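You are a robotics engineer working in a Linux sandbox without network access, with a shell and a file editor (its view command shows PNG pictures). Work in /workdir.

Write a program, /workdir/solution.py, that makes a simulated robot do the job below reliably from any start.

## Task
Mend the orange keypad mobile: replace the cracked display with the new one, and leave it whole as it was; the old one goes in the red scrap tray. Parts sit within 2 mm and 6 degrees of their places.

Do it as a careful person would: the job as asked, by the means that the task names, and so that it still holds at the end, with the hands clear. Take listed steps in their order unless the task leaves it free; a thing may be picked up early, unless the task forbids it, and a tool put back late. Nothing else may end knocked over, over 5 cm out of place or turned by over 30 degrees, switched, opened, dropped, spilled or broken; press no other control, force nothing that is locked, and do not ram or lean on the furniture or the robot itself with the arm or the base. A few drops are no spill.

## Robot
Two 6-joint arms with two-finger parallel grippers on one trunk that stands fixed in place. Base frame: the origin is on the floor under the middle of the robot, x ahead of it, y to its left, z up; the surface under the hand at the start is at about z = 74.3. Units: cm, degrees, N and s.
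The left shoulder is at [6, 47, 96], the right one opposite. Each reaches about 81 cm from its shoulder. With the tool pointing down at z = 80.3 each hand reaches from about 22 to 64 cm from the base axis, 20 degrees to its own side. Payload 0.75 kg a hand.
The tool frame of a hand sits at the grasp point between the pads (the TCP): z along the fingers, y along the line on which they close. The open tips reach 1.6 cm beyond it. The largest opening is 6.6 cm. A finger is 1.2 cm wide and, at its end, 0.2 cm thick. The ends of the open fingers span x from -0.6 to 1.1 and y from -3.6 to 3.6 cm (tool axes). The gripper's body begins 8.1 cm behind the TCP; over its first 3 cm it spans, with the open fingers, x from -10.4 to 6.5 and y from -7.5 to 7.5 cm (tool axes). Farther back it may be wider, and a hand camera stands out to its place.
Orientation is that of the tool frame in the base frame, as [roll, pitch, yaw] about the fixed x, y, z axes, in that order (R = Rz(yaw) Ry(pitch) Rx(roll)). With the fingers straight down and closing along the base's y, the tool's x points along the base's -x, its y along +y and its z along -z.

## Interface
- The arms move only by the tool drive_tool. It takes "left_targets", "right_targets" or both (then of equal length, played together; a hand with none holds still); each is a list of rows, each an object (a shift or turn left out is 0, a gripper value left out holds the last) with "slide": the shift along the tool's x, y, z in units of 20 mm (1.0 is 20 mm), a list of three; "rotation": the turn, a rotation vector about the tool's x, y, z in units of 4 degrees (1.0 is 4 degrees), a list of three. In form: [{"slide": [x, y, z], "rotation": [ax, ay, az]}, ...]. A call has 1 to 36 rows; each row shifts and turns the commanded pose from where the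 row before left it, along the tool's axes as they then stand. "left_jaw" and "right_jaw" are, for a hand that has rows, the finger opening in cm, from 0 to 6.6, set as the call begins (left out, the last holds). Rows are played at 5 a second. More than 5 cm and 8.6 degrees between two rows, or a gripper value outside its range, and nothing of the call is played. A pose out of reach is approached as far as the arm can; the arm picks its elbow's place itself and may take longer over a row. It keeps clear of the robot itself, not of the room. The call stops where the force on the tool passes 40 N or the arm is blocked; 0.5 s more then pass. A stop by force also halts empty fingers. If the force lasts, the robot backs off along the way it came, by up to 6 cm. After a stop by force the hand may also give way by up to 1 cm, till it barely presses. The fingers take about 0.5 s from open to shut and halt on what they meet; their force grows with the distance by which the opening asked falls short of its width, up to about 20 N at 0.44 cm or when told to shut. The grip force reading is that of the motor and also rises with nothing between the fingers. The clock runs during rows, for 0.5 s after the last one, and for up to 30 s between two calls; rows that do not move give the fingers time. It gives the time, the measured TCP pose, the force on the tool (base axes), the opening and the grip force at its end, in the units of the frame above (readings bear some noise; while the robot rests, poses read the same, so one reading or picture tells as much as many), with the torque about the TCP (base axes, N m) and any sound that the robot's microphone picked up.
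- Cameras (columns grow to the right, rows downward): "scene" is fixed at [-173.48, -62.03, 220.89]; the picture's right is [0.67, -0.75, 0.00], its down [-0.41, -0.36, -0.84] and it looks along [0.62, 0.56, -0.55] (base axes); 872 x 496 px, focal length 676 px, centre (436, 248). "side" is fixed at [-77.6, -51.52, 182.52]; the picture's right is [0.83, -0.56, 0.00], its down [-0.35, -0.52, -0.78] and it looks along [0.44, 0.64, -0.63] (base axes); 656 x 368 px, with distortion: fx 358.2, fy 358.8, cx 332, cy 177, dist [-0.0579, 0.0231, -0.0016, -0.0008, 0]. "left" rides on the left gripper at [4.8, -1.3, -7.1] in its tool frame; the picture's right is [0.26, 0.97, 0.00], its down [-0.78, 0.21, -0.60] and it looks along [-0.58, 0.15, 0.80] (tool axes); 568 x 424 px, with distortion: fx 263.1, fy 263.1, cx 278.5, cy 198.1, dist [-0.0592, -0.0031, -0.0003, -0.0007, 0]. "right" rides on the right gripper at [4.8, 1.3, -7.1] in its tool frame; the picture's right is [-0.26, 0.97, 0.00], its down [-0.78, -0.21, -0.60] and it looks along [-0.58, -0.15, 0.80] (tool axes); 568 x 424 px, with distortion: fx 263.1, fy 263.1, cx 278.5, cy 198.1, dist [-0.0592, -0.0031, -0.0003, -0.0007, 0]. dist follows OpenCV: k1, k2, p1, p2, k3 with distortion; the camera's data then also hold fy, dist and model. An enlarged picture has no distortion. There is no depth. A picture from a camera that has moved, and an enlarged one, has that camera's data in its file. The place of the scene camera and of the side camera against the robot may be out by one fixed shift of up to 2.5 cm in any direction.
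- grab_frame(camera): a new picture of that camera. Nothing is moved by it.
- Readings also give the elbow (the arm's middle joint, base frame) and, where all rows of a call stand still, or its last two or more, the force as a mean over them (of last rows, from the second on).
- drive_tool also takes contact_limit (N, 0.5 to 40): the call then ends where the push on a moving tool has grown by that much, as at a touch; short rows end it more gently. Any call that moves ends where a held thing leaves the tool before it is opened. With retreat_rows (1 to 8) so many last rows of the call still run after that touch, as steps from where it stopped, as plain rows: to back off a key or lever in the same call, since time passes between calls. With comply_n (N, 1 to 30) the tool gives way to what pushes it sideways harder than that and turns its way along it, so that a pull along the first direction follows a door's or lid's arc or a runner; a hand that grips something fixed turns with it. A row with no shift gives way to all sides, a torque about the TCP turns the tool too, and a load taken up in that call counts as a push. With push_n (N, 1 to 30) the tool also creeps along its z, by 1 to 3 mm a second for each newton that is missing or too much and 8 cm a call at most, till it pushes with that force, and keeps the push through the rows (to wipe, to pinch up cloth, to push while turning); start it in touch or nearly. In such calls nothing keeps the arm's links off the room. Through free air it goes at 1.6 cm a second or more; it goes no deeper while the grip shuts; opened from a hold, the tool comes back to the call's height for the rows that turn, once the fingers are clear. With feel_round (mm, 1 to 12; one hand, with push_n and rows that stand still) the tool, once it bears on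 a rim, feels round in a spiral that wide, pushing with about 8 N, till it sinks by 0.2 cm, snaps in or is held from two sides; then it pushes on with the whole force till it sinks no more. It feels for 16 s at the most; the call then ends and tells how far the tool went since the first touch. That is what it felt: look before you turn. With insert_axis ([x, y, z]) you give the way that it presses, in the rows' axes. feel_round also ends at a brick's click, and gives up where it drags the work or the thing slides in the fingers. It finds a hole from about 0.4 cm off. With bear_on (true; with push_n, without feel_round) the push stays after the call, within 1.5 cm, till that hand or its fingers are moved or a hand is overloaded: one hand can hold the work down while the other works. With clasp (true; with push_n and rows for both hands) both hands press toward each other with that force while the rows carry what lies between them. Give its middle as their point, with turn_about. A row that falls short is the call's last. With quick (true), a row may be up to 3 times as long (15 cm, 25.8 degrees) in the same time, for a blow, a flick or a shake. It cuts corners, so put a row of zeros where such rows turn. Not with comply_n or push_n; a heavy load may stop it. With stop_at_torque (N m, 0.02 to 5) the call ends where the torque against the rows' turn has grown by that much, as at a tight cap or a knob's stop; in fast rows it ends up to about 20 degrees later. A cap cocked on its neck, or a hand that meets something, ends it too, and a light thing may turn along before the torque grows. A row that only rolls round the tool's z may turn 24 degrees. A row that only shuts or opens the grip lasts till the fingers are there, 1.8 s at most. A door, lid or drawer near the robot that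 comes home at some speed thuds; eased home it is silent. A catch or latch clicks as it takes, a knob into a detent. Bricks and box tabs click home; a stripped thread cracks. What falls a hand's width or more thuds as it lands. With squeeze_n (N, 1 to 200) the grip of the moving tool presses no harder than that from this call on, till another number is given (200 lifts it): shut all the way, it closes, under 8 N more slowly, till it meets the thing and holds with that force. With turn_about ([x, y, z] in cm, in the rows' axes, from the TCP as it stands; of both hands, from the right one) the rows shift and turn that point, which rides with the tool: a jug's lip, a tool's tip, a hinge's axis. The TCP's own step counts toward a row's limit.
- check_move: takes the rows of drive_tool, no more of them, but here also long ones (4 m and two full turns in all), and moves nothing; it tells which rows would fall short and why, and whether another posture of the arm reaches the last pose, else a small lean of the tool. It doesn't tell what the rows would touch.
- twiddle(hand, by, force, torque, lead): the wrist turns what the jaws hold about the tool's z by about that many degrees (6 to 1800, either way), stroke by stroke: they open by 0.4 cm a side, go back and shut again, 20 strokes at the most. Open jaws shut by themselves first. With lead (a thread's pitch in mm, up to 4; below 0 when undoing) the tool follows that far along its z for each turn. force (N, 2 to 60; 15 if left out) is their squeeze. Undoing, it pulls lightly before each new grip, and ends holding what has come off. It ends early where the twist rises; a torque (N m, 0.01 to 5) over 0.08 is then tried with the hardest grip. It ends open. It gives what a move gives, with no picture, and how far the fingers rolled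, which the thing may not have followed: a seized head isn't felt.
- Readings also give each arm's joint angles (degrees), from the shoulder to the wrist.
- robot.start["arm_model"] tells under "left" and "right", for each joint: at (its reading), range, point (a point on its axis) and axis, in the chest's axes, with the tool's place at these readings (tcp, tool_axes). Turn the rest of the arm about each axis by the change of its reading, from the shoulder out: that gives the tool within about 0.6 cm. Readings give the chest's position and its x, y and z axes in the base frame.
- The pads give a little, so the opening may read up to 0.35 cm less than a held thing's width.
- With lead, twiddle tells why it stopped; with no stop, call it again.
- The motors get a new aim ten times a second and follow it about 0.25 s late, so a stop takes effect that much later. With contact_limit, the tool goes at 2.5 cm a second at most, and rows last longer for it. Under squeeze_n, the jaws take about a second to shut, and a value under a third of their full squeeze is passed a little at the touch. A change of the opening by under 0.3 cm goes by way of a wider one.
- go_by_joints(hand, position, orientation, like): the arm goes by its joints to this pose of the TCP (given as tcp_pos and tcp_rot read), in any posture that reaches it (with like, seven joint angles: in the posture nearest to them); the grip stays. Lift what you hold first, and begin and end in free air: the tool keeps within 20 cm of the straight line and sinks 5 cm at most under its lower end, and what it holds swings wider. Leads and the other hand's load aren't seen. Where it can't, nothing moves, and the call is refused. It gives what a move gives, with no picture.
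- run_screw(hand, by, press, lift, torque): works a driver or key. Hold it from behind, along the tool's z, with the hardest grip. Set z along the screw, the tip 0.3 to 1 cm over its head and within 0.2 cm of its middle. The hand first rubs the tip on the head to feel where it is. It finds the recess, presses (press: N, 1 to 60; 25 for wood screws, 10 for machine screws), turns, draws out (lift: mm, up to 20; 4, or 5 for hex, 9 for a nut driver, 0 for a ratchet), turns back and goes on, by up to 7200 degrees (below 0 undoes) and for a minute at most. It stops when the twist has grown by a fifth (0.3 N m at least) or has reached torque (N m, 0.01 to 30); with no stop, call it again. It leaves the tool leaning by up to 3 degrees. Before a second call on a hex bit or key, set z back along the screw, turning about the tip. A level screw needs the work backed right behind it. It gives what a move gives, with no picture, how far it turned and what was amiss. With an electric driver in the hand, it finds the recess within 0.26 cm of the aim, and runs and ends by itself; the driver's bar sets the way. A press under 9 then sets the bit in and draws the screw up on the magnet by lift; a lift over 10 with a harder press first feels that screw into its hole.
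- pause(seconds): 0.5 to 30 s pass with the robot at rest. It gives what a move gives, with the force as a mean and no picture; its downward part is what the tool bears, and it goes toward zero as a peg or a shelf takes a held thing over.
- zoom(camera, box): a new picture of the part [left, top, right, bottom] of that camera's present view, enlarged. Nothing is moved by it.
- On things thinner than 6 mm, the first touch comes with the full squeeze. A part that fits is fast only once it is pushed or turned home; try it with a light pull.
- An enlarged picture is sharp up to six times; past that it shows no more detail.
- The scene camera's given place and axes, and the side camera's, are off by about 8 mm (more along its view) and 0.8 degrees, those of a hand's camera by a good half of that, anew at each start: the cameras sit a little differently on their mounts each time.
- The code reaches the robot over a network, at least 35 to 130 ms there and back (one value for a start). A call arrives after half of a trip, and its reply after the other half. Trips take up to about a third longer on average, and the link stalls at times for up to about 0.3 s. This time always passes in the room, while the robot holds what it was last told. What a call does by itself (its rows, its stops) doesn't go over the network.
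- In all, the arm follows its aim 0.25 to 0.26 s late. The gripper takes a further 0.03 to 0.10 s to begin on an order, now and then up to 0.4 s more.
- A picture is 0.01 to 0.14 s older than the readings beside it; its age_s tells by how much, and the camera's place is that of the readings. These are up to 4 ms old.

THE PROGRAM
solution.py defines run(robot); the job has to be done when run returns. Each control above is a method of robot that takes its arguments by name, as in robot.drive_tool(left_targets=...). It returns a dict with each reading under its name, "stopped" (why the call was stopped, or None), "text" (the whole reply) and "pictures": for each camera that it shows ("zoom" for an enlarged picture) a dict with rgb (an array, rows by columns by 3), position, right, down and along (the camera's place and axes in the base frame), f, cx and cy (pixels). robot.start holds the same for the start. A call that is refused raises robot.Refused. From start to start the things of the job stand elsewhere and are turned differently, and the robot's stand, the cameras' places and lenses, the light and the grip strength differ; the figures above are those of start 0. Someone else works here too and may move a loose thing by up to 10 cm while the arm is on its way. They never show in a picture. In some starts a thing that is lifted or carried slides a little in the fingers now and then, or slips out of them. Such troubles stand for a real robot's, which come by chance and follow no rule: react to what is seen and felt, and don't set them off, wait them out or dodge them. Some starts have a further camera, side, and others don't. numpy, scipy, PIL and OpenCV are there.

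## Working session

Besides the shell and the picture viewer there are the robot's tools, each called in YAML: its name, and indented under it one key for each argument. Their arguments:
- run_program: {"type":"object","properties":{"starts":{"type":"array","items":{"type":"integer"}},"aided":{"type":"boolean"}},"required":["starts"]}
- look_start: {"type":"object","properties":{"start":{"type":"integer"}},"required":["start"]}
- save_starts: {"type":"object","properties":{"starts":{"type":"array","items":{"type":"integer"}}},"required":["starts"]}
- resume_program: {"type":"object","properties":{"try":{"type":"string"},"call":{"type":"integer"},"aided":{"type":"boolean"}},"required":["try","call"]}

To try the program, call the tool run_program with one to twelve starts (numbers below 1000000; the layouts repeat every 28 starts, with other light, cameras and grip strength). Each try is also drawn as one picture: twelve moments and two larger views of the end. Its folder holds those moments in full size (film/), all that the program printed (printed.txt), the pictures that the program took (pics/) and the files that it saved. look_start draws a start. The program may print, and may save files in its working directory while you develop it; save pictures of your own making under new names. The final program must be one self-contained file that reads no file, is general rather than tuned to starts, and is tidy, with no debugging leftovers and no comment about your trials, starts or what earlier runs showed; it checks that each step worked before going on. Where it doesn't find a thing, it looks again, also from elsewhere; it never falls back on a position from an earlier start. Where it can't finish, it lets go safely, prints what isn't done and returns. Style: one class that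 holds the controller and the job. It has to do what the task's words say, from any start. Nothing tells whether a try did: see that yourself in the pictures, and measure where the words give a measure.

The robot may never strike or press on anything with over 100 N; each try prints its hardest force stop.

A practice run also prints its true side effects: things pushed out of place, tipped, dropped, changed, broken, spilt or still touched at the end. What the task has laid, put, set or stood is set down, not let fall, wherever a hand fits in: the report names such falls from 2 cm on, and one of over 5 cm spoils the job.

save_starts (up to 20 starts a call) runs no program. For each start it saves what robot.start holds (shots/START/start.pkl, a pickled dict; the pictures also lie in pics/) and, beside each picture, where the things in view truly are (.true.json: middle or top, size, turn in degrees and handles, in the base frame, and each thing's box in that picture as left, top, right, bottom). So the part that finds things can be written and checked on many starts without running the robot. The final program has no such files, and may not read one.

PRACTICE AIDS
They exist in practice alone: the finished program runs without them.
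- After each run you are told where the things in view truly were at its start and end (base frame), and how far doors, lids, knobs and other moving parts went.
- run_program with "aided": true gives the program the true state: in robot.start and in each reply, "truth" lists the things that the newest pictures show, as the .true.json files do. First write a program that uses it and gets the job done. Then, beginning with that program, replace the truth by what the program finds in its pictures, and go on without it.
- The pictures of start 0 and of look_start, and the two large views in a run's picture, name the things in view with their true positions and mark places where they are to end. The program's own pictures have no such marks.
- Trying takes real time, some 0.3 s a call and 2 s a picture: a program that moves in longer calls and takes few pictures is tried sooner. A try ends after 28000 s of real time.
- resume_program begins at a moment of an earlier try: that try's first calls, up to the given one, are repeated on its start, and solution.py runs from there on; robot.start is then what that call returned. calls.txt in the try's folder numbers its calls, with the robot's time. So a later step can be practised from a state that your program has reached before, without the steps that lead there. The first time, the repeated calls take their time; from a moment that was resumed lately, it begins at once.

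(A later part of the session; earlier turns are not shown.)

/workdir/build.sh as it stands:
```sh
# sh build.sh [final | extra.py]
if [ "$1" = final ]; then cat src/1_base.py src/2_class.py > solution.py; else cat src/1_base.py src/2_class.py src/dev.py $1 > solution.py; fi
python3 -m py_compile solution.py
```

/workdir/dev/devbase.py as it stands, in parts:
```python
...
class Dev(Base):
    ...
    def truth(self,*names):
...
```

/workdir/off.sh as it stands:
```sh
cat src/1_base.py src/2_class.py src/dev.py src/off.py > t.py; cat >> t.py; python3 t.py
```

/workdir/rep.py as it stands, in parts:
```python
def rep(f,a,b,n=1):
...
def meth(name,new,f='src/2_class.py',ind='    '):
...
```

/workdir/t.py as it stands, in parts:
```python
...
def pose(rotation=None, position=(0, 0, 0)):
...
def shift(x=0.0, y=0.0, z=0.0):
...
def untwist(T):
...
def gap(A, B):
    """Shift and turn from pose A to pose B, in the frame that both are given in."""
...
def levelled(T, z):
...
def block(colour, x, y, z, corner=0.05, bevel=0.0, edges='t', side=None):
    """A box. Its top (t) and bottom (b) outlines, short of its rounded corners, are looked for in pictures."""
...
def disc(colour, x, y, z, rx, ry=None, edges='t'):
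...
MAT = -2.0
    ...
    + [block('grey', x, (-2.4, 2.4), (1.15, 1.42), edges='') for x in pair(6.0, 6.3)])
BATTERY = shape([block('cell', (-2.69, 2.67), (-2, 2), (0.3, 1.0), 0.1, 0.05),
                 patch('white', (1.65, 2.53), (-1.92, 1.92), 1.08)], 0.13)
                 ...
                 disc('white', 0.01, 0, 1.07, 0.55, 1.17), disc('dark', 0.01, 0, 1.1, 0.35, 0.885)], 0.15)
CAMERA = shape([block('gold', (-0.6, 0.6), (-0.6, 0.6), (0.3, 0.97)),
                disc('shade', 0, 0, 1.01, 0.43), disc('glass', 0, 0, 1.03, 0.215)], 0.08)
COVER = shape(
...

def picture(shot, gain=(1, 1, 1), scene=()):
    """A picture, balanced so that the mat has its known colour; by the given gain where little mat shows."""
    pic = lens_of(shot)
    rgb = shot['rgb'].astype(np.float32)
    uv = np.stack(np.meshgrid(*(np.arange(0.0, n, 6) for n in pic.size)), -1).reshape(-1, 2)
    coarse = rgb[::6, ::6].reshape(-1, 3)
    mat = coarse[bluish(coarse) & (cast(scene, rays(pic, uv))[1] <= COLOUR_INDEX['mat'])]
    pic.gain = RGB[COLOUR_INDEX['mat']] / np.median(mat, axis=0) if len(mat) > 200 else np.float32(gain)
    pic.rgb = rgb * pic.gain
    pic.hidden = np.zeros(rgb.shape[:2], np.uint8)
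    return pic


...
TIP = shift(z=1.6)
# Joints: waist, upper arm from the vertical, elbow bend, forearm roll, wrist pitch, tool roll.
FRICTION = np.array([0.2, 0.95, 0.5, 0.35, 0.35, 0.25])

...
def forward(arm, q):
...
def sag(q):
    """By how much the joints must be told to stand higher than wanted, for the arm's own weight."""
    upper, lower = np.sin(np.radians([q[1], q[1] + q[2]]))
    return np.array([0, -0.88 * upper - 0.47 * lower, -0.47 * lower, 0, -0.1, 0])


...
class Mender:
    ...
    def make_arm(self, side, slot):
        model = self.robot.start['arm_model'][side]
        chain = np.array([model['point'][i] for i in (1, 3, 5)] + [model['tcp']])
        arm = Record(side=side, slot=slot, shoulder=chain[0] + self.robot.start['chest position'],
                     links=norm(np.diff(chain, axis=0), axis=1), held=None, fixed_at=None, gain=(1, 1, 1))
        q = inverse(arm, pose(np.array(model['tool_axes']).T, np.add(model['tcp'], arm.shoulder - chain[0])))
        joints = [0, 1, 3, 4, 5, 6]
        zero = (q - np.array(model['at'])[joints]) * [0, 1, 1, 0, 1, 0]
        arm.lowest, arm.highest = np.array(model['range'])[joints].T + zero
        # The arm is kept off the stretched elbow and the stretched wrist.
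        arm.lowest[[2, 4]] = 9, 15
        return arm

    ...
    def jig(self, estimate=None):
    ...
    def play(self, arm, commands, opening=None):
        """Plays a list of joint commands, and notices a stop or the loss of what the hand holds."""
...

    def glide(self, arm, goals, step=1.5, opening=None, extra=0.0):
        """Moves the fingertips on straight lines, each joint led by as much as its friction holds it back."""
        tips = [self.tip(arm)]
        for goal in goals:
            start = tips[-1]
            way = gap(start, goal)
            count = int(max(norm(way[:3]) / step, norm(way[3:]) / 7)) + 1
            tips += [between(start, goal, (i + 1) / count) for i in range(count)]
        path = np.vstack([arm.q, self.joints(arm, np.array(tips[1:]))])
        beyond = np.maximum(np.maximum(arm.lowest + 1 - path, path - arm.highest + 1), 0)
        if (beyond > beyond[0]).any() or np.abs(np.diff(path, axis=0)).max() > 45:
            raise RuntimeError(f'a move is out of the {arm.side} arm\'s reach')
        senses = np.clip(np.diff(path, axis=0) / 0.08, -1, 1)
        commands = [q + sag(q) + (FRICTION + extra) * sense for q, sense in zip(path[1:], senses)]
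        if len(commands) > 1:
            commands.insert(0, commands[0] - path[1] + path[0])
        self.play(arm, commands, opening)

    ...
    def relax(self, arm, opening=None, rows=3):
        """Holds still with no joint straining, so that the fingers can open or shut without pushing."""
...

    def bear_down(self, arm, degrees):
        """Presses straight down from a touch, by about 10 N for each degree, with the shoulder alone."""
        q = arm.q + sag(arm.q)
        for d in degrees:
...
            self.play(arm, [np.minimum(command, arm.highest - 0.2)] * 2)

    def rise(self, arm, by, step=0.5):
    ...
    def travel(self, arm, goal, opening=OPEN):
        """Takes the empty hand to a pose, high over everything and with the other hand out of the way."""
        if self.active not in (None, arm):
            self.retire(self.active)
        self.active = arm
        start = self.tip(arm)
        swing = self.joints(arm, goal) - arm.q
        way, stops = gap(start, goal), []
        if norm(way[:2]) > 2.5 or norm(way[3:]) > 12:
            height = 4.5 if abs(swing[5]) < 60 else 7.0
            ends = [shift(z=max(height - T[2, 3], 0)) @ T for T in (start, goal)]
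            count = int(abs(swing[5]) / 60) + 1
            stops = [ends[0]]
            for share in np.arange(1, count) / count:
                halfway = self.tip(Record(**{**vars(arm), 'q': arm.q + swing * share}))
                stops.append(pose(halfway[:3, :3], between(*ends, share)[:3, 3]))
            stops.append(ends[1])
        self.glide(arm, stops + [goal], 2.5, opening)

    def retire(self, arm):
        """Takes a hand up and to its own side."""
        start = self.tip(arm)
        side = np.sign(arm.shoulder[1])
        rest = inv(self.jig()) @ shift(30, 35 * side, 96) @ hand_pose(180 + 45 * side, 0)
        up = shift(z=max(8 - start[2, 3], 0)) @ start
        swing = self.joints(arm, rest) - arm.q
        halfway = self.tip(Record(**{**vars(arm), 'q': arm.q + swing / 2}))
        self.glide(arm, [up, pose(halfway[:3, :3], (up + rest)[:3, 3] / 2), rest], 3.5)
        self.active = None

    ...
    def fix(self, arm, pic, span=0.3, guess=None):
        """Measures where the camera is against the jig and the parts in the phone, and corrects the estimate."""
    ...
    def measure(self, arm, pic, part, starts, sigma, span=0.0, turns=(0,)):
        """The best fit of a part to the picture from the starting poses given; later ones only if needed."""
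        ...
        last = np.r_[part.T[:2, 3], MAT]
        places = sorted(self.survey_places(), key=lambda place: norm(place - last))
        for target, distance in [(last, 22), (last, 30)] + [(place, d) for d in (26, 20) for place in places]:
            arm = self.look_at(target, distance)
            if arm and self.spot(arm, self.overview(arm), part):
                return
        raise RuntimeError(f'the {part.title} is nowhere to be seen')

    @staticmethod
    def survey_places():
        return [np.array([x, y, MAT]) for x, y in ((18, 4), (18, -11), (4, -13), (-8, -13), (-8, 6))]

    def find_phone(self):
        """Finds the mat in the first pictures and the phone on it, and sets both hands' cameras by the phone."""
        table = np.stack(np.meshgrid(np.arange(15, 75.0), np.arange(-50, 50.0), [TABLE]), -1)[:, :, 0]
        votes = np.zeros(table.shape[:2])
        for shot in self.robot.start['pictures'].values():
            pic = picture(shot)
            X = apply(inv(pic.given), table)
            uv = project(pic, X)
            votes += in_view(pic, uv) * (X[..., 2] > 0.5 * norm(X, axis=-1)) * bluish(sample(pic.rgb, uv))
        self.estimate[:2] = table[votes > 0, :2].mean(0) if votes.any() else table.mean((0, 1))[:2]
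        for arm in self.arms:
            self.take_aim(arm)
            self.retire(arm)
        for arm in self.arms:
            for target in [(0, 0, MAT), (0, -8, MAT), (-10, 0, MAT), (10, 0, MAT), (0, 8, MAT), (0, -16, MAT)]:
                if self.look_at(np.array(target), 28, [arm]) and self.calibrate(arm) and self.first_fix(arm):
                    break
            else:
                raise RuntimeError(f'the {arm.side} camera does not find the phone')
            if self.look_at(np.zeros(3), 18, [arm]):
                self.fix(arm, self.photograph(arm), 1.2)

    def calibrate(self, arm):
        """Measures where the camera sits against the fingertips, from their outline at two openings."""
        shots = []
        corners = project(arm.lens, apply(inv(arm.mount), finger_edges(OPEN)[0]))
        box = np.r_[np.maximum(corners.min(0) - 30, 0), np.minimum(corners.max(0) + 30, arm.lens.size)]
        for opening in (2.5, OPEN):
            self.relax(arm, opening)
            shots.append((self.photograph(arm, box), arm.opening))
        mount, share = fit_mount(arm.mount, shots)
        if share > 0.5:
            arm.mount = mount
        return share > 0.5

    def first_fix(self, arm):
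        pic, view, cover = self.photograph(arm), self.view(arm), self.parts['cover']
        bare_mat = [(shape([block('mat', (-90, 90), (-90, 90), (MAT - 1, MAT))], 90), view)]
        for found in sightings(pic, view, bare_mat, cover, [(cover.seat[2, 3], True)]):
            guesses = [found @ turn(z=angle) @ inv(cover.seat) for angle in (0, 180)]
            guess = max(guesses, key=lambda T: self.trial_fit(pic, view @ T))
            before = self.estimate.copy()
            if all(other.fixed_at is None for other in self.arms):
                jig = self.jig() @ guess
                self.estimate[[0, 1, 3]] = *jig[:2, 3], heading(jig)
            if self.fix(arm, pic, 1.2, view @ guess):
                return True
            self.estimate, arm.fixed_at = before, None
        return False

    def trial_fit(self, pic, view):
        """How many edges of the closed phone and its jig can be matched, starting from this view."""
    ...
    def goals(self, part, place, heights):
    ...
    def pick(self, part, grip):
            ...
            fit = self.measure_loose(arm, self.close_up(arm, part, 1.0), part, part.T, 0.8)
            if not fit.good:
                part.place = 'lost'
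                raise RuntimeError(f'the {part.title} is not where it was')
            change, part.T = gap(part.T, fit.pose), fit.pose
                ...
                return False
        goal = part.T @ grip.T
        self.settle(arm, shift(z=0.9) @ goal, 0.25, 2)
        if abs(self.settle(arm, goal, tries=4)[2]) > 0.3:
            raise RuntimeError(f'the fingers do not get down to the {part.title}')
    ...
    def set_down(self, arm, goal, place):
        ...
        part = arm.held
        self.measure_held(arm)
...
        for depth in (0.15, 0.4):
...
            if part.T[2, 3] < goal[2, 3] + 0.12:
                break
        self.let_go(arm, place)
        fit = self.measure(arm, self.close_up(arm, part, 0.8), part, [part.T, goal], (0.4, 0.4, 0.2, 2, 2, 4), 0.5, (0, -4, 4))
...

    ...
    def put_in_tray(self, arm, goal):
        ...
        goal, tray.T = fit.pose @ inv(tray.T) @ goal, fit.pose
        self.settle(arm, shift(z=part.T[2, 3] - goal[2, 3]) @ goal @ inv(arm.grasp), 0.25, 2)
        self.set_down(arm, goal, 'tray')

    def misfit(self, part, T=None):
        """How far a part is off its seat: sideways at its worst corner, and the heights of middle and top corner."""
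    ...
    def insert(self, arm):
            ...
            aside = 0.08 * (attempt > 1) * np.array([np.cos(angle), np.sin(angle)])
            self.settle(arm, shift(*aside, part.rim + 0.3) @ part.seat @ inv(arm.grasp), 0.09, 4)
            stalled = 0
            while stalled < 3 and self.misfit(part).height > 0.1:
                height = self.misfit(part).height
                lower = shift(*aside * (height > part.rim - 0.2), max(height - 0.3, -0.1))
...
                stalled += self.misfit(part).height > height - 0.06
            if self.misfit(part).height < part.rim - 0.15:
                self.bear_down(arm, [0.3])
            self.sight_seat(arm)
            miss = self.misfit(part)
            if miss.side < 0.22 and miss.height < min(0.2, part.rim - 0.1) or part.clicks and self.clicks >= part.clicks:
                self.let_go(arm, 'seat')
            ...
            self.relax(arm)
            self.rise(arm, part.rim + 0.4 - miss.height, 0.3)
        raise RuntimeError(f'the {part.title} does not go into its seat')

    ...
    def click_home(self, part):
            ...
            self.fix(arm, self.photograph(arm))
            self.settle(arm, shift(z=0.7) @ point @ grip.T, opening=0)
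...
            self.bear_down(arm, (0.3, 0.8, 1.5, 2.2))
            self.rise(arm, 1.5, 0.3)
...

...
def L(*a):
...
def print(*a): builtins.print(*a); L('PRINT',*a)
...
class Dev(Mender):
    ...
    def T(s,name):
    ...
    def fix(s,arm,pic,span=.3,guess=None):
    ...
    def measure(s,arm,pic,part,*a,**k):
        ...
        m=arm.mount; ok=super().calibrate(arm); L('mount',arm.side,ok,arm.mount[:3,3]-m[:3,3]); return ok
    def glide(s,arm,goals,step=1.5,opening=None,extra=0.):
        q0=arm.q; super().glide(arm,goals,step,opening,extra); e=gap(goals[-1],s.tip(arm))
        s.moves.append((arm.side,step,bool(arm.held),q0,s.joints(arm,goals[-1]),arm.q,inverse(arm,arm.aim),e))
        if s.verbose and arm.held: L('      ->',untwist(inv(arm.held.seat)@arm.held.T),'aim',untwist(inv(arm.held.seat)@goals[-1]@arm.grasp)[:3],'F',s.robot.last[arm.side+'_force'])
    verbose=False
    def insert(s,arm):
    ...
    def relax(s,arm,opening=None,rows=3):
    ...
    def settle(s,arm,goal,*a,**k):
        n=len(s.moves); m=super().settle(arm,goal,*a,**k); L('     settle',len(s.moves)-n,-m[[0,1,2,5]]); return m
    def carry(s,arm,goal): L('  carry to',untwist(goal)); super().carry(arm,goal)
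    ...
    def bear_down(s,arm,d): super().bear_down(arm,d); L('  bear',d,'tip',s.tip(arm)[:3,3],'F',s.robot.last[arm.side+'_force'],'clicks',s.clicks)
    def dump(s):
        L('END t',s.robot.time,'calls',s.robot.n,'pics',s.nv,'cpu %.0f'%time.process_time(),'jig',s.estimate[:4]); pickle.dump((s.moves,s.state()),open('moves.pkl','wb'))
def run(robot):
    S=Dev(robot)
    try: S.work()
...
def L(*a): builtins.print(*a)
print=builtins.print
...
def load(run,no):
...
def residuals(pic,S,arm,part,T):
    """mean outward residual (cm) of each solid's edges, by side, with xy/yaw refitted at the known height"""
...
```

View /workdir/m.png

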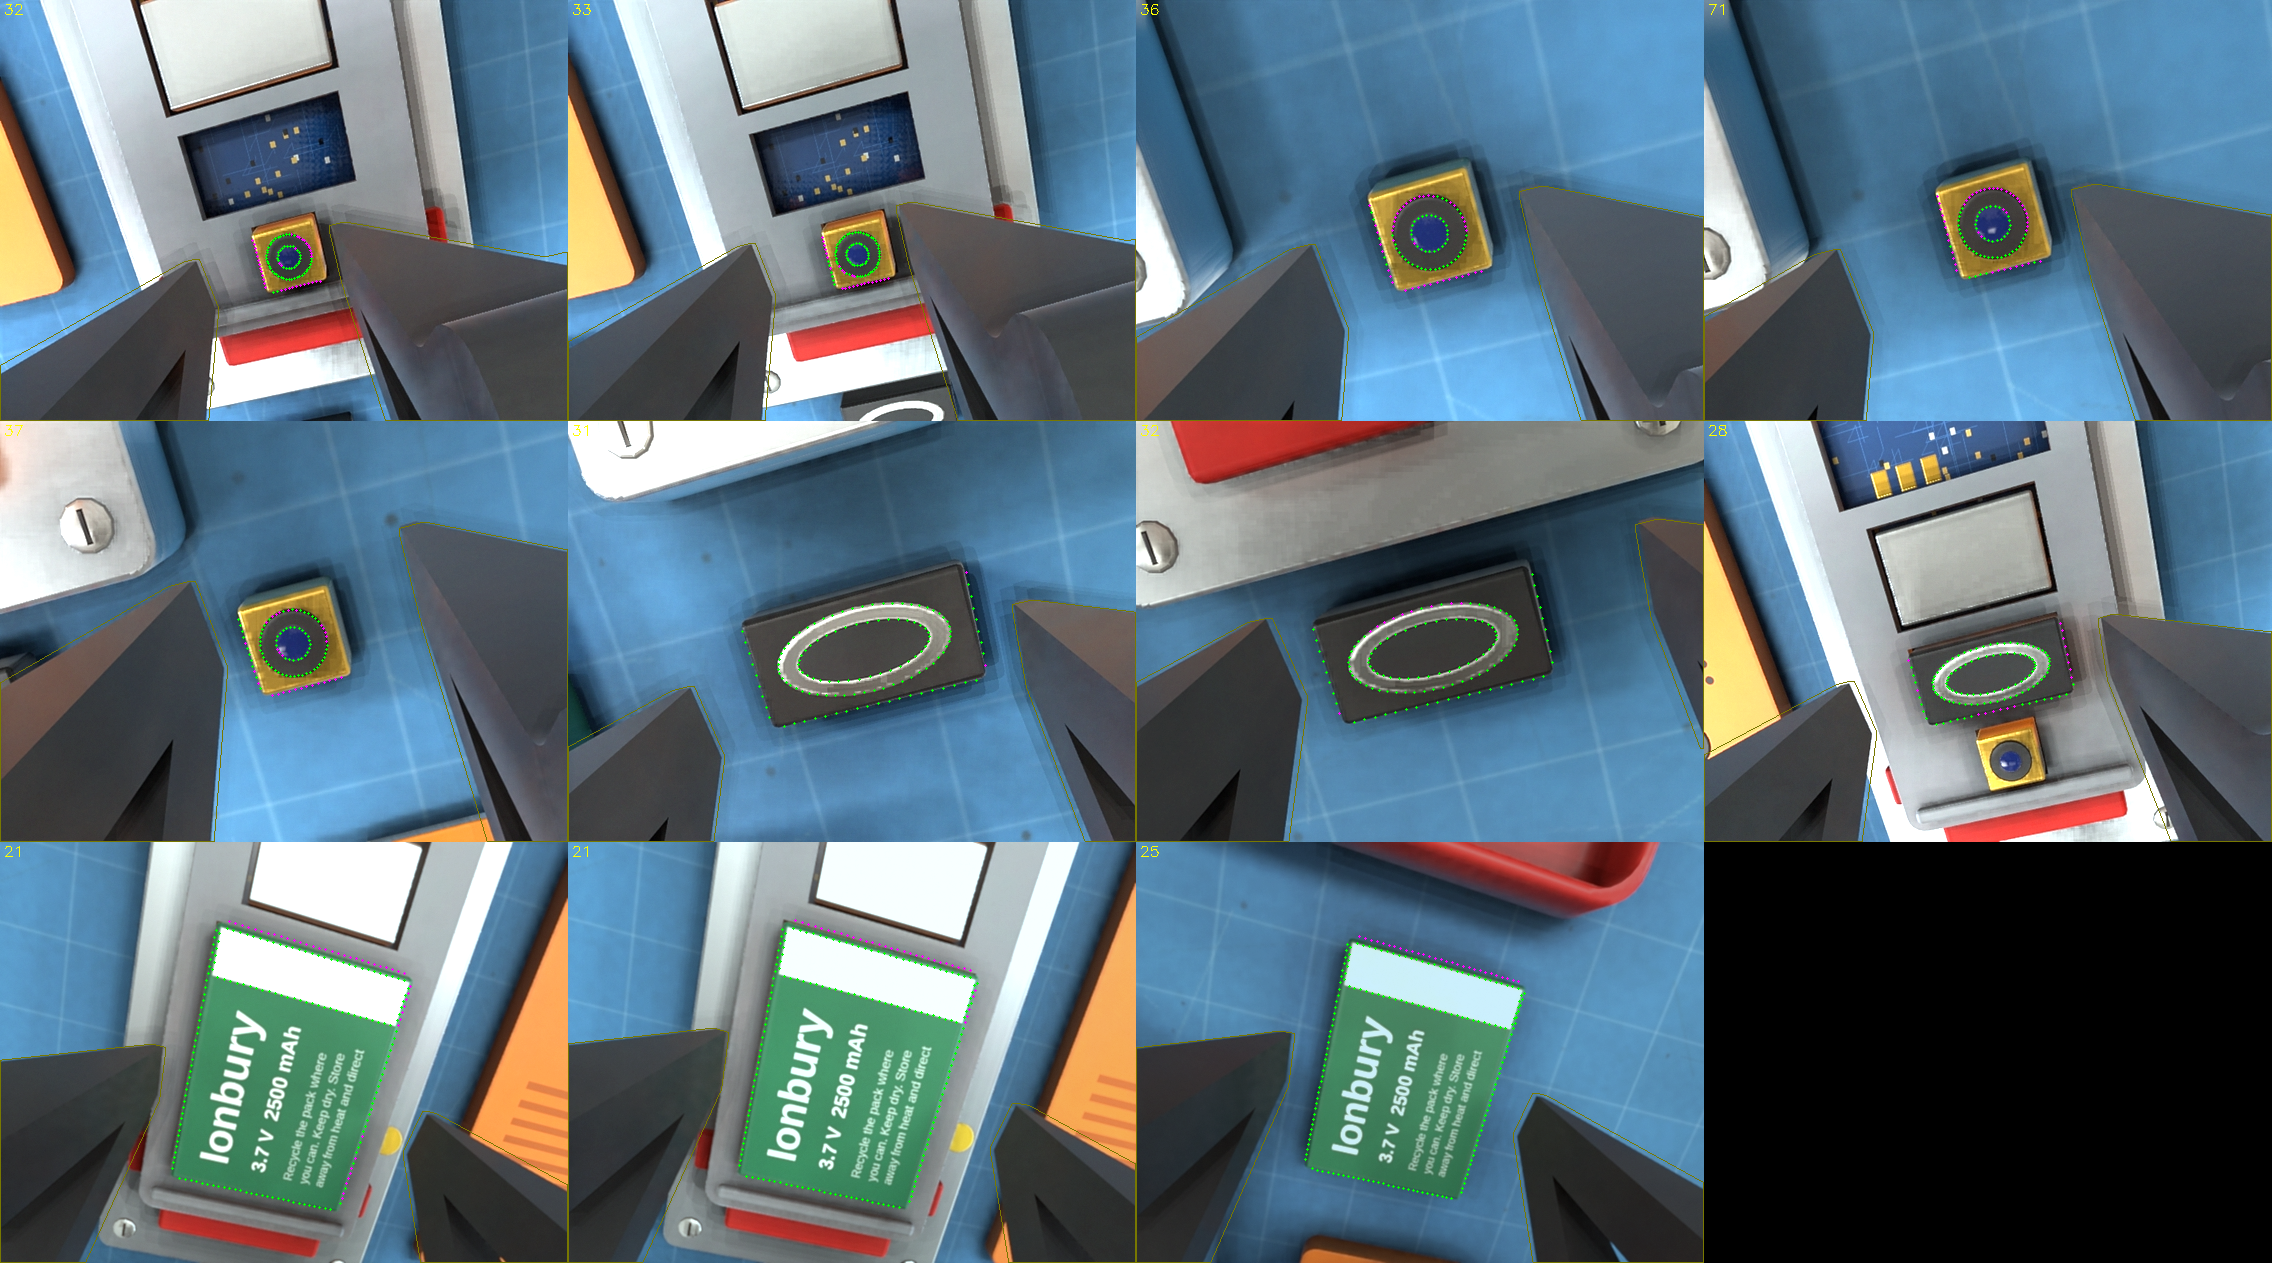

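```bash
cd /workdir && python3 - <<'E'
from rep import *
rep(1,"block('gold', (-0.6, 0.6), (-0.6, 0.6), (0.3, 0.97))","block('gold', (-0.585, 0.585), (-0.585, 0.585), (0.3, 0.9))")
rep(1,"disc('shade', 0, 0, 1.01, 0.43), disc('glass', 0, 0, 1.03, 0.215)","disc('shade', 0, 0, 1.0, 0.421), disc('glass', 0, 0, 1.02, 0.211)")
rep(1,"(-2.69, 2.67), (-2, 2)","(-2.69, 2.62), (-2, 2)")
rep(1,"FRICTION = np.array([0.2, 0.95, 0.5, 0.35, 0.35, 0.25])","FRICTION = np.array([0.18, 0.95, 0.5, 0.27, 0.33, 0.18])")
rep(1,"-0.47 * lower, 0, -0.1, 0])","-0.47 * lower, 0, -0.15, 0])")
rep(2,", gain=(1, 1, 1))",""", gain=(1, 1, 1),
                     leads=np.array([-FRICTION, FRICTION]))""")
meth('tip','''
    def tip(self, arm, estimate=None, q=None):
        x = self.estimate if estimate is None else estimate
        errors = x[arm.slot:arm.slot + 9]
        return inv(self.jig(x)) @ shift(*errors[6:]) @ forward(arm, (arm.q if q is None else q) + errors[:6]) @ TIP
''')
rep(2,"self.tip(Record(**{**vars(arm), 'q': arm.q + swing * share}))","self.tip(arm, q=arm.q + swing * share)")
rep(2,"self.tip(Record(**{**vars(arm), 'q': arm.q + swing / 2}))","self.tip(arm, q=arm.q + swing / 2)")
rep(2,"def glide(self, arm, goals, step=1.5, opening=None, extra=0.0):\n        \"\"\"Moves the fingertips on straight lines, each joint led by as much as its friction holds it back.\"\"\"",
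'''@staticmethod
    def command(arm, q, step=0.0):
        """What the joints must be told to end a step at q: each is led by as much as its friction holds it back."""
        back, forth = arm.leads
        return q + sag(q) + (forth + back) / 2 + (forth - back) / 2 * np.clip(step / 0.08, -1, 1)

    def glide(self, arm, goals, step=1.5, opening=None):
        """Moves the fingertips on straight lines, by so many cm a row."""''')
rep(2,"""        senses = np.clip(np.diff(path, axis=0) / 0.08, -1, 1)
        commands = [q + sag(q) + (FRICTION + extra) * sense for q, sense in zip(path[1:], senses)]
""","""        commands = [self.command(arm, q, q - before) for before, q in zip(path, path[1:])]
""")
meth('settle','''
    @staticmethod
    def learn(arm, step, miss, rate):
        """Corrects the leads by how far a slow step in free air fell short."""
        for row, sense in enumerate((-1, 1)):
            lead = arm.leads[row] + rate * np.clip(miss, -0.4, 0.4) * (step * sense > 0.08)
            arm.leads[row] = np.clip(lead, sense * FRICTION - 0.5, sense * FRICTION + 0.5)

    def line_up(self, arm, goal, tolerance):
        """Turns the wrist, which steps finest, till lowering the shoulder alone will lead the fingertips to the goal."""
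        point, joints = arm.grasp if arm.held else np.eye(4), [1, 3, 4, 5]

        def miss(q):
            return gap(self.tip(arm, q=q) @ point, goal @ point)[[0, 1, 2, 5]]

        for _ in range(6):
            J = np.stack([(miss(arm.q) - miss(arm.q + 0.1 * np.eye(6)[j])) / 0.1 for j in joints], 1)
            step = np.zeros(6)
            step[joints] = np.linalg.solve(J, miss(arm.q))
            left = miss(arm.q + step * np.eye(6)[1])
            if norm(left[:2]) < tolerance and abs(left[3]) < 6 * tolerance:
                return
            step[1] = 0
            step = np.where(np.abs(step) < 0.08, 0, np.clip(step, -2, 2))
            target = arm.q + step
            self.play(arm, [self.command(arm, target, step)])
            self.learn(arm, step, target - arm.q, 0.35)

    def lower(self, arm, height):
        """Lowers the fingertips with the shoulder alone, to a height or till they meet something."""
        shoulder, stalls = np.eye(6)[1], 0
        while stalls < 3 and self.tip(arm)[2, 3] > height + 0.1:
            before = self.tip(arm)[2, 3]
            step = min(before - height, 0.45) / (before - self.tip(arm, q=arm.q + shoulder)[2, 3]) + 0.15 * stalls
            self.play(arm, [self.command(arm, arm.q + step * shoulder, shoulder)])
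            stalls += self.tip(arm)[2, 3] > before - 0.06
        return self.tip(arm)[2, 3] - height

    def settle(self, arm, goal, tolerance=0.08, opening=None):
        """Comes down on a pose from just above it. Returns how far over it the fingertips have stayed."""
        hover, start = shift(z=0.5) @ goal, arm.q
        self.glide(arm, [hover], 0.5, opening)
        target = self.joints(arm, hover)
        if target[1] > start[1] + 0.3:
            self.learn(arm, target - start, target - arm.q, 0.15)
        self.line_up(arm, goal, tolerance)
        return self.lower(arm, goal[2, 3])
''')
rep(2,"self.play(arm, [arm.q + sag(arm.q)] * rows, opening)","self.play(arm, [self.command(arm, arm.q)] * rows, opening)")
rep(2,"""        q = arm.q + sag(arm.q)
        for d in degrees:
            command = q + [0, FRICTION[1] + d, 0.3 * d, 0, 0, 0]
""","""        q = self.command(arm, arm.q, np.eye(6)[1])
        for d in degrees:
            command = q + [0, d, 0.3 * d, 0, 0, 0]
""")
rep(2,"""        self.settle(arm, shift(z=0.9) @ goal, 0.25, 2)
        if abs(self.settle(arm, goal, tries=4)[2]) > 0.3:""","""        self.glide(arm, [shift(z=1.4) @ goal], 0.5)
        if self.settle(arm, goal) > 0.3:""")
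rep(2,"""        self.settle(arm, shift(z=0.6) @ goal @ inv(arm.grasp), 0.25, 2)
        for depth in (0.15, 0.4):
            self.glide(arm, [shift(z=-depth) @ goal @ inv(arm.grasp)], 0.3)
            if part.T[2, 3] < goal[2, 3] + 0.12:
                break
""","""        self.settle(arm, shift(z=-0.05) @ goal @ inv(arm.grasp), 0.3)
""")
rep(2,"self.settle(arm, shift(z=part.T[2, 3] - goal[2, 3]) @ goal @ inv(arm.grasp), 0.25, 2)","self.glide(arm, [shift(z=part.T[2, 3] - goal[2, 3]) @ goal @ inv(arm.grasp)], 0.5)")
rep(2,"""            self.settle(arm, shift(*aside, part.rim + 0.3) @ part.seat @ inv(arm.grasp), 0.09, 4)
            stalled = 0
            while stalled < 3 and self.misfit(part).height > 0.1:
                height = self.misfit(part).height
                lower = shift(*aside * (height > part.rim - 0.2), max(height - 0.3, -0.1))
                self.glide(arm, [lower @ part.seat @ inv(arm.grasp)], 0.2)
                stalled += self.misfit(part).height > height - 0.06
            if self.misfit(part).height < part.rim - 0.15:
                self.bear_down(arm, [0.3])
""","""            home = part.seat @ inv(arm.grasp)
            self.settle(arm, shift(*aside, part.rim - 0.05) @ home, 0.04)
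            if self.lower(arm, home[2, 3] - 0.05) < part.rim - 0.1:
                self.bear_down(arm, [0.3])
""")
rep(2,"if miss.side < 0.22 and miss.height < min(0.2, part.rim - 0.1) or","if miss.side < 0.2 and miss.height < min(0.24, part.rim - 0.1) or")
rep(2,"self.rise(arm, part.rim + 0.4 - miss.height, 0.3)","self.rise(arm, part.rim + 0.8 - miss.height, 0.3)")
rep(2,"""            self.settle(arm, shift(z=0.7) @ point @ grip.T, opening=0)
            self.glide(arm, [shift(z=0.15) @ point @ grip.T], 0.2)
""","""            self.relax(arm, 0)
            self.settle(arm, point @ grip.T, 0.15)
""")
rep(3,"def glide(s,arm,goals,step=1.5,opening=None,extra=0.):","def glide(s,arm,goals,step=1.5,opening=None):")
rep(3,"super().glide(arm,goals,step,opening,extra)","super().glide(arm,goals,step,opening)")
rep(3,"""        if s.verbose and arm.held: L('      ->',untwist(inv(arm.held.seat)@arm.held.T),'aim',untwist(inv(arm.held.seat)@goals[-1]@arm.grasp)[:3],'F',s.robot.last[arm.side+'_force'])
""","""    def play(s,arm,commands,opening=None):
        q0=arm.q; super().play(arm,commands,opening)
        if len(commands)==1: s.steps.append((arm.side,commands[0]-q0-sag(q0),arm.q-q0))
        if s.verbose and arm.held: L('      ->',untwist(inv(arm.held.seat)@arm.held.T),'did',arm.q-q0,'F',s.robot.last[arm.side+'_force'][2])
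    steps=[]
""")
rep(3,"n=len(s.moves); m=super().settle(arm,goal,*a,**k); L('     settle',len(s.moves)-n,-m[[0,1,2,5]]); return m","n=s.robot.n; m=super().settle(arm,goal,*a,**k); L('     settle',s.robot.n-n,gap(goal,s.tip(arm))); return m")
rep(3,"    def dump(s):\n","    def dump(s):\n        for a in s.arms: L(a.side,'leads',a.leads[0],a.leads[1])\n        pickle.dump(s.steps,open('steps.pkl','wb'))\n")
E
sh off.sh <<'E'
for run,no,name in (('025',32,'camera'),('024',33,'camera'),('025',36,'camera'),('025',71,'camera'),('024',37,'camera'),('025',21,'battery'),('025',25,'battery')):
    S,arm,pic=load(run,no); p=S.parts[name]
    ok=S.fix(arm,pic); T=p.seat if p.place=='seat' else levelled(p.T,MAT)
    r,im=residuals(pic,S,arm,p,T); f=S.measure(arm,pic,p,[T],(.2,.2,.5,.01,.01,2))
    print(run,no,name,ok,'dz %.2f'%(f.pose[2,3]-T[2,3]),r)
for no in (33,35,72,73,74):
    S,arm,pic=load('025',no); p=S.parts['camera']
    if no>72: S.fix(arm,pic)
    f=S.measure(arm,pic,p,[p.T],(.15,.15,.3,1,3,1),.3); print(no,untwist(f.pose),f.share,pic.truth['camera']['foot_top_z'][0]-76.3)
E
sh build.sh
```

```text
025 32 camera True dz -0.12 {'0+x': -0.027, '0-y': -0.025, '1+x': -0.002, '1-x': -0.004, '1+y': -0.005, '1-y': -0.002, '2+x': -0.006, '2-x': 0.006, '2+y': -0.005, '2-y': -0.005}
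024 33 camera True dz -0.12 {'0+x': -0.028, '0-y': -0.024, '1+x': -0.004, '1-x': -0.005, '1+y': -0.003, '1-y': -0.003, '2+x': 0.005, '2-x': 0.005, '2+y': -0.003, '2-y': -0.006}
025 36 camera False dz 0.02 {'0+x': 0.0, '0-y': -0.016, '1+x': 0.003, '1-x': -0.0, '1+y': -0.0, '1-y': 0.001, '2+x': -0.002, '2-x': 0.008, '2+y': 0.004, '2-y': 0.002}
025 71 camera False dz -0.04 {'0+x': -0.002, '0-y': -0.011, '1+x': 0.0, '1-x': -0.002, '1+y': -0.001, '1-y': 0.0, '2+x': -0.002, '2-x': 0.006, '2+y': 0.0, '2-y': -0.003}
024 37 camera False dz 0.01 {'0+x': 0.001, '0-y': -0.016, '1+x': 0.002, '1-x': -0.001, '1+y': 0.002, '1-y': 0.0, '2+x': -0.002, '2-x': 0.003, '2+y': -0.003, '2-y': 0.003}
025 21 battery True dz 0.02 {'0+x': 0.0, '0-x': 0.016, '0+y': 0.001, '0-y': 0.003, '1+x': -0.002, '1-x': -0.011, '1+y': -0.003, '1-y': -0.008}
025 25 battery False dz -0.01 {'0+x': -0.007, '0-x': -0.003, '0+y': -0.001, '0-y': -0.0, '1+x': -0.001, '1-x': -0.004, '1+y': -0.002, '1-y': -0.013}
33 [ 5.2  -0.03  2.08 -0.2   0.68  0.25] 0.9375 2.1000000000000085
35 [ 9.08  6.43 -0.31  0.32 -1.43  0.1 ] 0.925 -0.3999999999999915
72 [ 8.85  6.21 -0.81 -0.2  -0.16 -1.89] 0.92 -0.7000000000000028
73 [ 5.04 -0.26  2.37 -0.47 -0.01 -0.09] 1.0 2.5
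74 [ 5.17  0.16  1.28 -0.11 -0.15  0.41] 0.9178082191780822 1.4000000000000057
```

run_program:
  starts: [0]
  aided: true

```text
start 0: the program ran to its end; ended at 323 s after 223 calls; force stops 0; side effects: none; picture: runs/026_start0/film.png
truly, at the start (base frame, cm): new display middle [51.1, -11.9, 75.1], turned -89.0 degrees; front shell middle [45.0, 4.0, 76.9], turned -90.0 degrees; grey middle frame middle [45.0, 4.0, 77.3], turned -90.0 degrees; orange back cover middle [45.0, 4.0, 78.2], turned -90.0 degrees; red scrap tray top [38.8, -16.1, 74.7], turned 89.0 degrees; red scrap tray middle [38.8, -16.1, 75.5], turned 89.0 degrees; white spray pump middle [28.5, -34.3, 78.7], turned -90.0 degrees; yellow cloth middle [46.0, -37.5, 75.5]; phone repair leaflet middle [71.2, -4.8, 87.3], turned -91.0 degrees
truly, at the end (base frame, cm): new display middle [45.0, 0.8, 76.9], turned -90.0 degrees; blue main board middle [44.7, 3.9, 77.7], turned -90.0 degrees; green phone battery middle [37.0, -5.8, 74.8], turned -90.0 degrees; black speaker box middle [44.6, -7.4, 74.8], turned -90.0 degrees; camera module middle [51.2, -5.1, 74.8], turned -90.0 degrees; front shell middle [45.0, 4.0, 76.9], turned -90.0 degrees; grey middle frame middle [53.5, 9.5, 75.0], turned -90.0 degrees; orange back cover middle [36.2, 5.6, 74.7], turned -90.0 degrees; cracked display middle [39.0, -16.0, 75.0], turned -93.0 degrees; red scrap tray top [38.9, -16.0, 74.7], turned 89.0 degrees; white spray pump middle [28.5, -34.3, 78.7], turned -90.0 degrees; yellow cloth middle [46.0, -37.5, 75.5]; red scrap tray middle [38.9, -16.0, 75.5], turned 89.0 degrees
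Trying again: the main board slipped out of the fingers.
Not finished: the right arm was stopped. Not in place: back cover, battery, speaker, camera module, middle frame, main board.
```

```bash
cd /workdir && grep -h "settle" runs/026*/log.txt | sed 's/  */ /g' | head -20; sed -n '/== pick new/,$p' runs/026*/log.txt | cut -c1-270 | sed 's/  */ /g'
```

```text
 settle 4 [ 0.03 0.05 -0.11 0.21 0.05 0.11]
 settle 2 [-0.1 -0. 0.02 -0.15 -0.01 0.2 ]
 settle 5 [ 0.12 0.07 -0.02 0.18 -0.05 0.23]
 settle 4 [ 0.06 -0.12 0.08 0. -0.18 0.01]
 settle 4 [ 0.03 -0.12 0.05 -0.06 0.63 0.32]
 settle 3 [ 0.05 0.08 0.1 0.8 0.33 -0.09]
 settle 4 [-0.08 0.05 -0. 0.3 0.04 -0.01]
 settle 2 [ 0.1 -0.11 -0.14 0.72 0.32 -0.13]
 settle 3 [-0.02 0.01 -0.01 0.08 0.36 -0.2 ]
 settle 2 [-0.16 -0.01 0.01 -0.15 -0.02 0.28]
 settle 4 [-0.09 -0.09 0. 0.2 -0.15 0.25]
 settle 5 [-0.12 -0.08 0.14 -0.26 0.22 0.05]
 settle 3 [ 0.05 -0.04 -0.05 0.34 0.45 -0.15]
 settle 6 [-0.06 0.07 0.11 -0.13 -0.72 -1.25]
 settle 5 [-0.03 -0.07 0.04 -0.18 -0.36 -0.04]
 settle 3 [-0.02 0.02 0.09 0.25 0.09 -0.12]
 settle 3 [-0.05 -0.01 -0.06 0.2 -0.1 -0.4 ]
== pick new from loose t=269.2 call 181 cpu 52 right at [-0.6 0. 0.17] dir 180 lean 15 cost 2.0
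 p54 fix r FAILED 2/20 jump [0. 0. 0. 0. 0. 0.] tip [15.23 5.9 1.42]
 p55 see new BAD sh0.37 n69 col0.90 [15.95 6.1 -1.67 0.22 0.1 1.75] d [ 0.03 -0.02 -0.1 0.57 12.71 0.48] TRUE 15.9,6.1 z-2.0..-0.3 y1 t13
 p55 see new ok sh0.91 n162 col0.93 [ 15.95 6.07 -1.34 -0.53 -12.7 1.25] d [ 0.11 -0.04 0.22 -0.37 -0.08 0.05] TRUE 15.9,6.1 z-2.0..-0.3 y1 t13
 settle 5 [-0.03 -0.07 0.04 -0.18 -0.36 -0.04]
 shut w 4.12 tip [15.32 5.97 -1.32]
 p56 see new ok sh1.00 n150 col0.63 [ 15.95 5.97 -0.17 -1.44 -12.17 1.38] d [ 0.01 -0.09 -0.01 -0.78 0.45 0.22] TRUE 15.9,5.9 z-0.8..0.9 y2 t12
 held w 4.12 grasp off [ 0.02 -0. -0. -0.59 0.8 0.23] clicks 0
 insert 282.3
 carry to [3.2 0. 0.3 0. 0. 0. ]
 -> [-0.39 -0.2 1.59 0.21 0.27 0.03] did [10.91 0.78 -4.61 7.66 -6.84 9.33] F 1.3
 p57 fix r ok 213/231 jump [ 0. -0.01 0.03 0.07 -0.04 0.01] tip [ 2.19 -0.2 2.09]
 p57 see new ok sh1.00 n124 col0.67 [ 2.81 -0.21 1.92 -0.05 0.47 0.03] d [-0. -0. 0. -0.33 0.24 -0. ] TRUE 2.9,-0.2 z1.8..2.4 y0 t0
 -> [-0.07 -0.05 0.79 0.25 0.19 -0.02] did [-0.18 0.3 1.01 -0.31 -1.28 -0.26] F 1.7
 -> [ 0.01 0.1 0.65 0.44 0.09 -0.07] did [-0.08 0.17 -0.07 -0.21 -0.16 0. ] F -0.5
 -> [-0.02 0.02 0.64 0.25 0.09 -0.12] did [ 0.03 0.06 -0.11 0.12 0.17 0.08] F -1.3
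 settle 3 [-0.02 0.02 0.09 0.25 0.09 -0.12]
 -> [ 0.01 -0.04 0.45 0.16 -0.02 -0.19] did [ 0.03 0.1 0.16 -0.01 -0.14 0.09] F 2.0
 -> [ 0.01 -0.03 0.25 0.25 -0.01 -0.11] did [ 0.01 0.14 0.12 -0.03 -0.31 -0.11] F 1.2
 -> [ 0.01 -0.04 0.21 0.25 -0.01 -0.11] did [ 0.01 0.02 0.05 0. -0.06 -0.01] F 1.8
 -> [-0.01 -0.04 0.08 0.25 -0.01 -0.11] did [ 0.01 0.16 -0.06 0.01 -0.1 -0.01] F 4.8
 -> [-0.01 -0.04 0.08 0.25 -0.01 -0.11] did [0. 0. 0. 0. 0. 0.] F 4.6
 -> [-0.03 -0.02 0.06 0.25 0.19 -0.21] did [-0.04 -0.04 0.16 0.17 -0.26 -0.04] F 11.1
 -> [-0.04 -0.02 0.06 0.25 0.19 -0.21] did [ 0.01 0.02 -0.04 -0. 0.02 0.01] F 8.6
 bear [0.3] tip [ 2.54 -0.02 0.52] F [3.0, 0.8, 8.6] clicks 0
 p58 fix r ok 166/224 jump [ 0.03 0.02 0.01 0.03 0.01 -0.05] tip [ 2.57 -0. 0.53]
 p58 see new ok sh0.95 n143 col0.77 [ 3.19 -0.02 0.34 0.02 0.02 -0.28] d [ 0.01 -0.01 -0.03 -0.26 -0.18 -0.02] TRUE 3.2,0.0 z0.3..0.9 y0 t0
 let go [ 3.19 -0.02 0.34 0.02 0.02 -0.28] F [3.0, 0.8, 8.6]
 p59 fix r ok 228/297 jump [-0.04 -0.03 -0. 0.01 0.05 0.04] tip [ 2.24 -0.09 2.78]
 p59 see new ok sh0.93 n152 col0.81 [ 3.2 -0.01 0.35 -0.49 0.13 -0.4 ] d [ 0. 0. 0.01 -0.52 0.11 -0.11] TRUE 3.2,0.0 z0.3..0.8 y0 t0
== pick board from mat t=299.3 call 209 cpu 54 right at [1.2 0. 0.28] dir 180 lean 15 cost 0.0
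 p60 fix r FAILED 0/0 jump [0. 0. 0. 0. 0. 0.] tip [ -2.54 -16.6 1.41]
 p61 see board ok sh0.74 n130 col0.30 [ -3.98 -16.45 -1.73 -0.15 0.14 0.58] d [-0.17 -0.04 0.27 -0.61 -0.38 0.16] TRUE -3.9,-16.4 z-2.0..-1.6 y0 t0
 p61 see board ok sh0.80 n137 col0.28 [ -3.98 -16.44 -1.58 2.15 -2.26 1.18] d [-0.17 -0.03 0.43 1.68 -2.79 0.78] TRUE -3.9,-16.4 z-2.0..-1.6 y0 t0
 settle 3 [-0.05 -0.01 -0.06 0.2 -0.1 -0.4 ]
 shut w 2.99 tip [ -2.91 -16.47 -1.47]
 p62 see board ok sh0.52 n65 col0.17 [ -3.94 -16.47 -0.75 -0.37 0.66 0.35] d [-0.05 0.04 0.05 0.05 0.83 -0.19] TRUE -3.8,-16.5 z-1.1..-0.5 y0 t1
 p62 see board ok sh0.46 n54 col0.19 [ -3.92 -16.11 -0.74 -0.12 5.01 0.75] d [-0.03 0.4 0.06 0.32 5.18 0.23] TRUE -3.8,-16.5 z-1.1..-0.5 y0 t1
 held w 2.99 grasp off [ 0.07 0.05 0.07 -0.25 1.03 0.24] clicks 0
 insert 311.2
 carry to [0. 0. 0.9 0. 0. 0. ]
 ! 317.1 stopped in row 21 (right hand): the held thing left the tool; the commanded pose is now the measured one ['stopped in row 21 (right hand): the held thing left the tool; the commanded pose is now the measured one']
PRINT Trying again: the main board slipped out of the fingers.
 ! 317.9 stopped in row 1 (right hand): the held thing left the tool; the commanded pose is now the measured one ['stopped in row 1 (right hand): the held thing left the tool; the commanded pose is now the measured one']
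PRINT Not finished: the right arm was stopped. Not in place: back cover, battery, speaker, camera module, middle frame, main board.
left leads [-0.21 -0.95 -0.56 -0.19 -0.1 -0.21] [0.2 0.89 0.49 0.21 0.47 0.21]
right leads [-0.29 -0.95 -0.62 -0.13 -0.21 -0.23] [0.2 1. 0.33 0.32 0.44 0.11]
END t 323.2 calls 223 pics 62 cpu 56 jig [ 45.07 3.7 75.99 -90.39]
```

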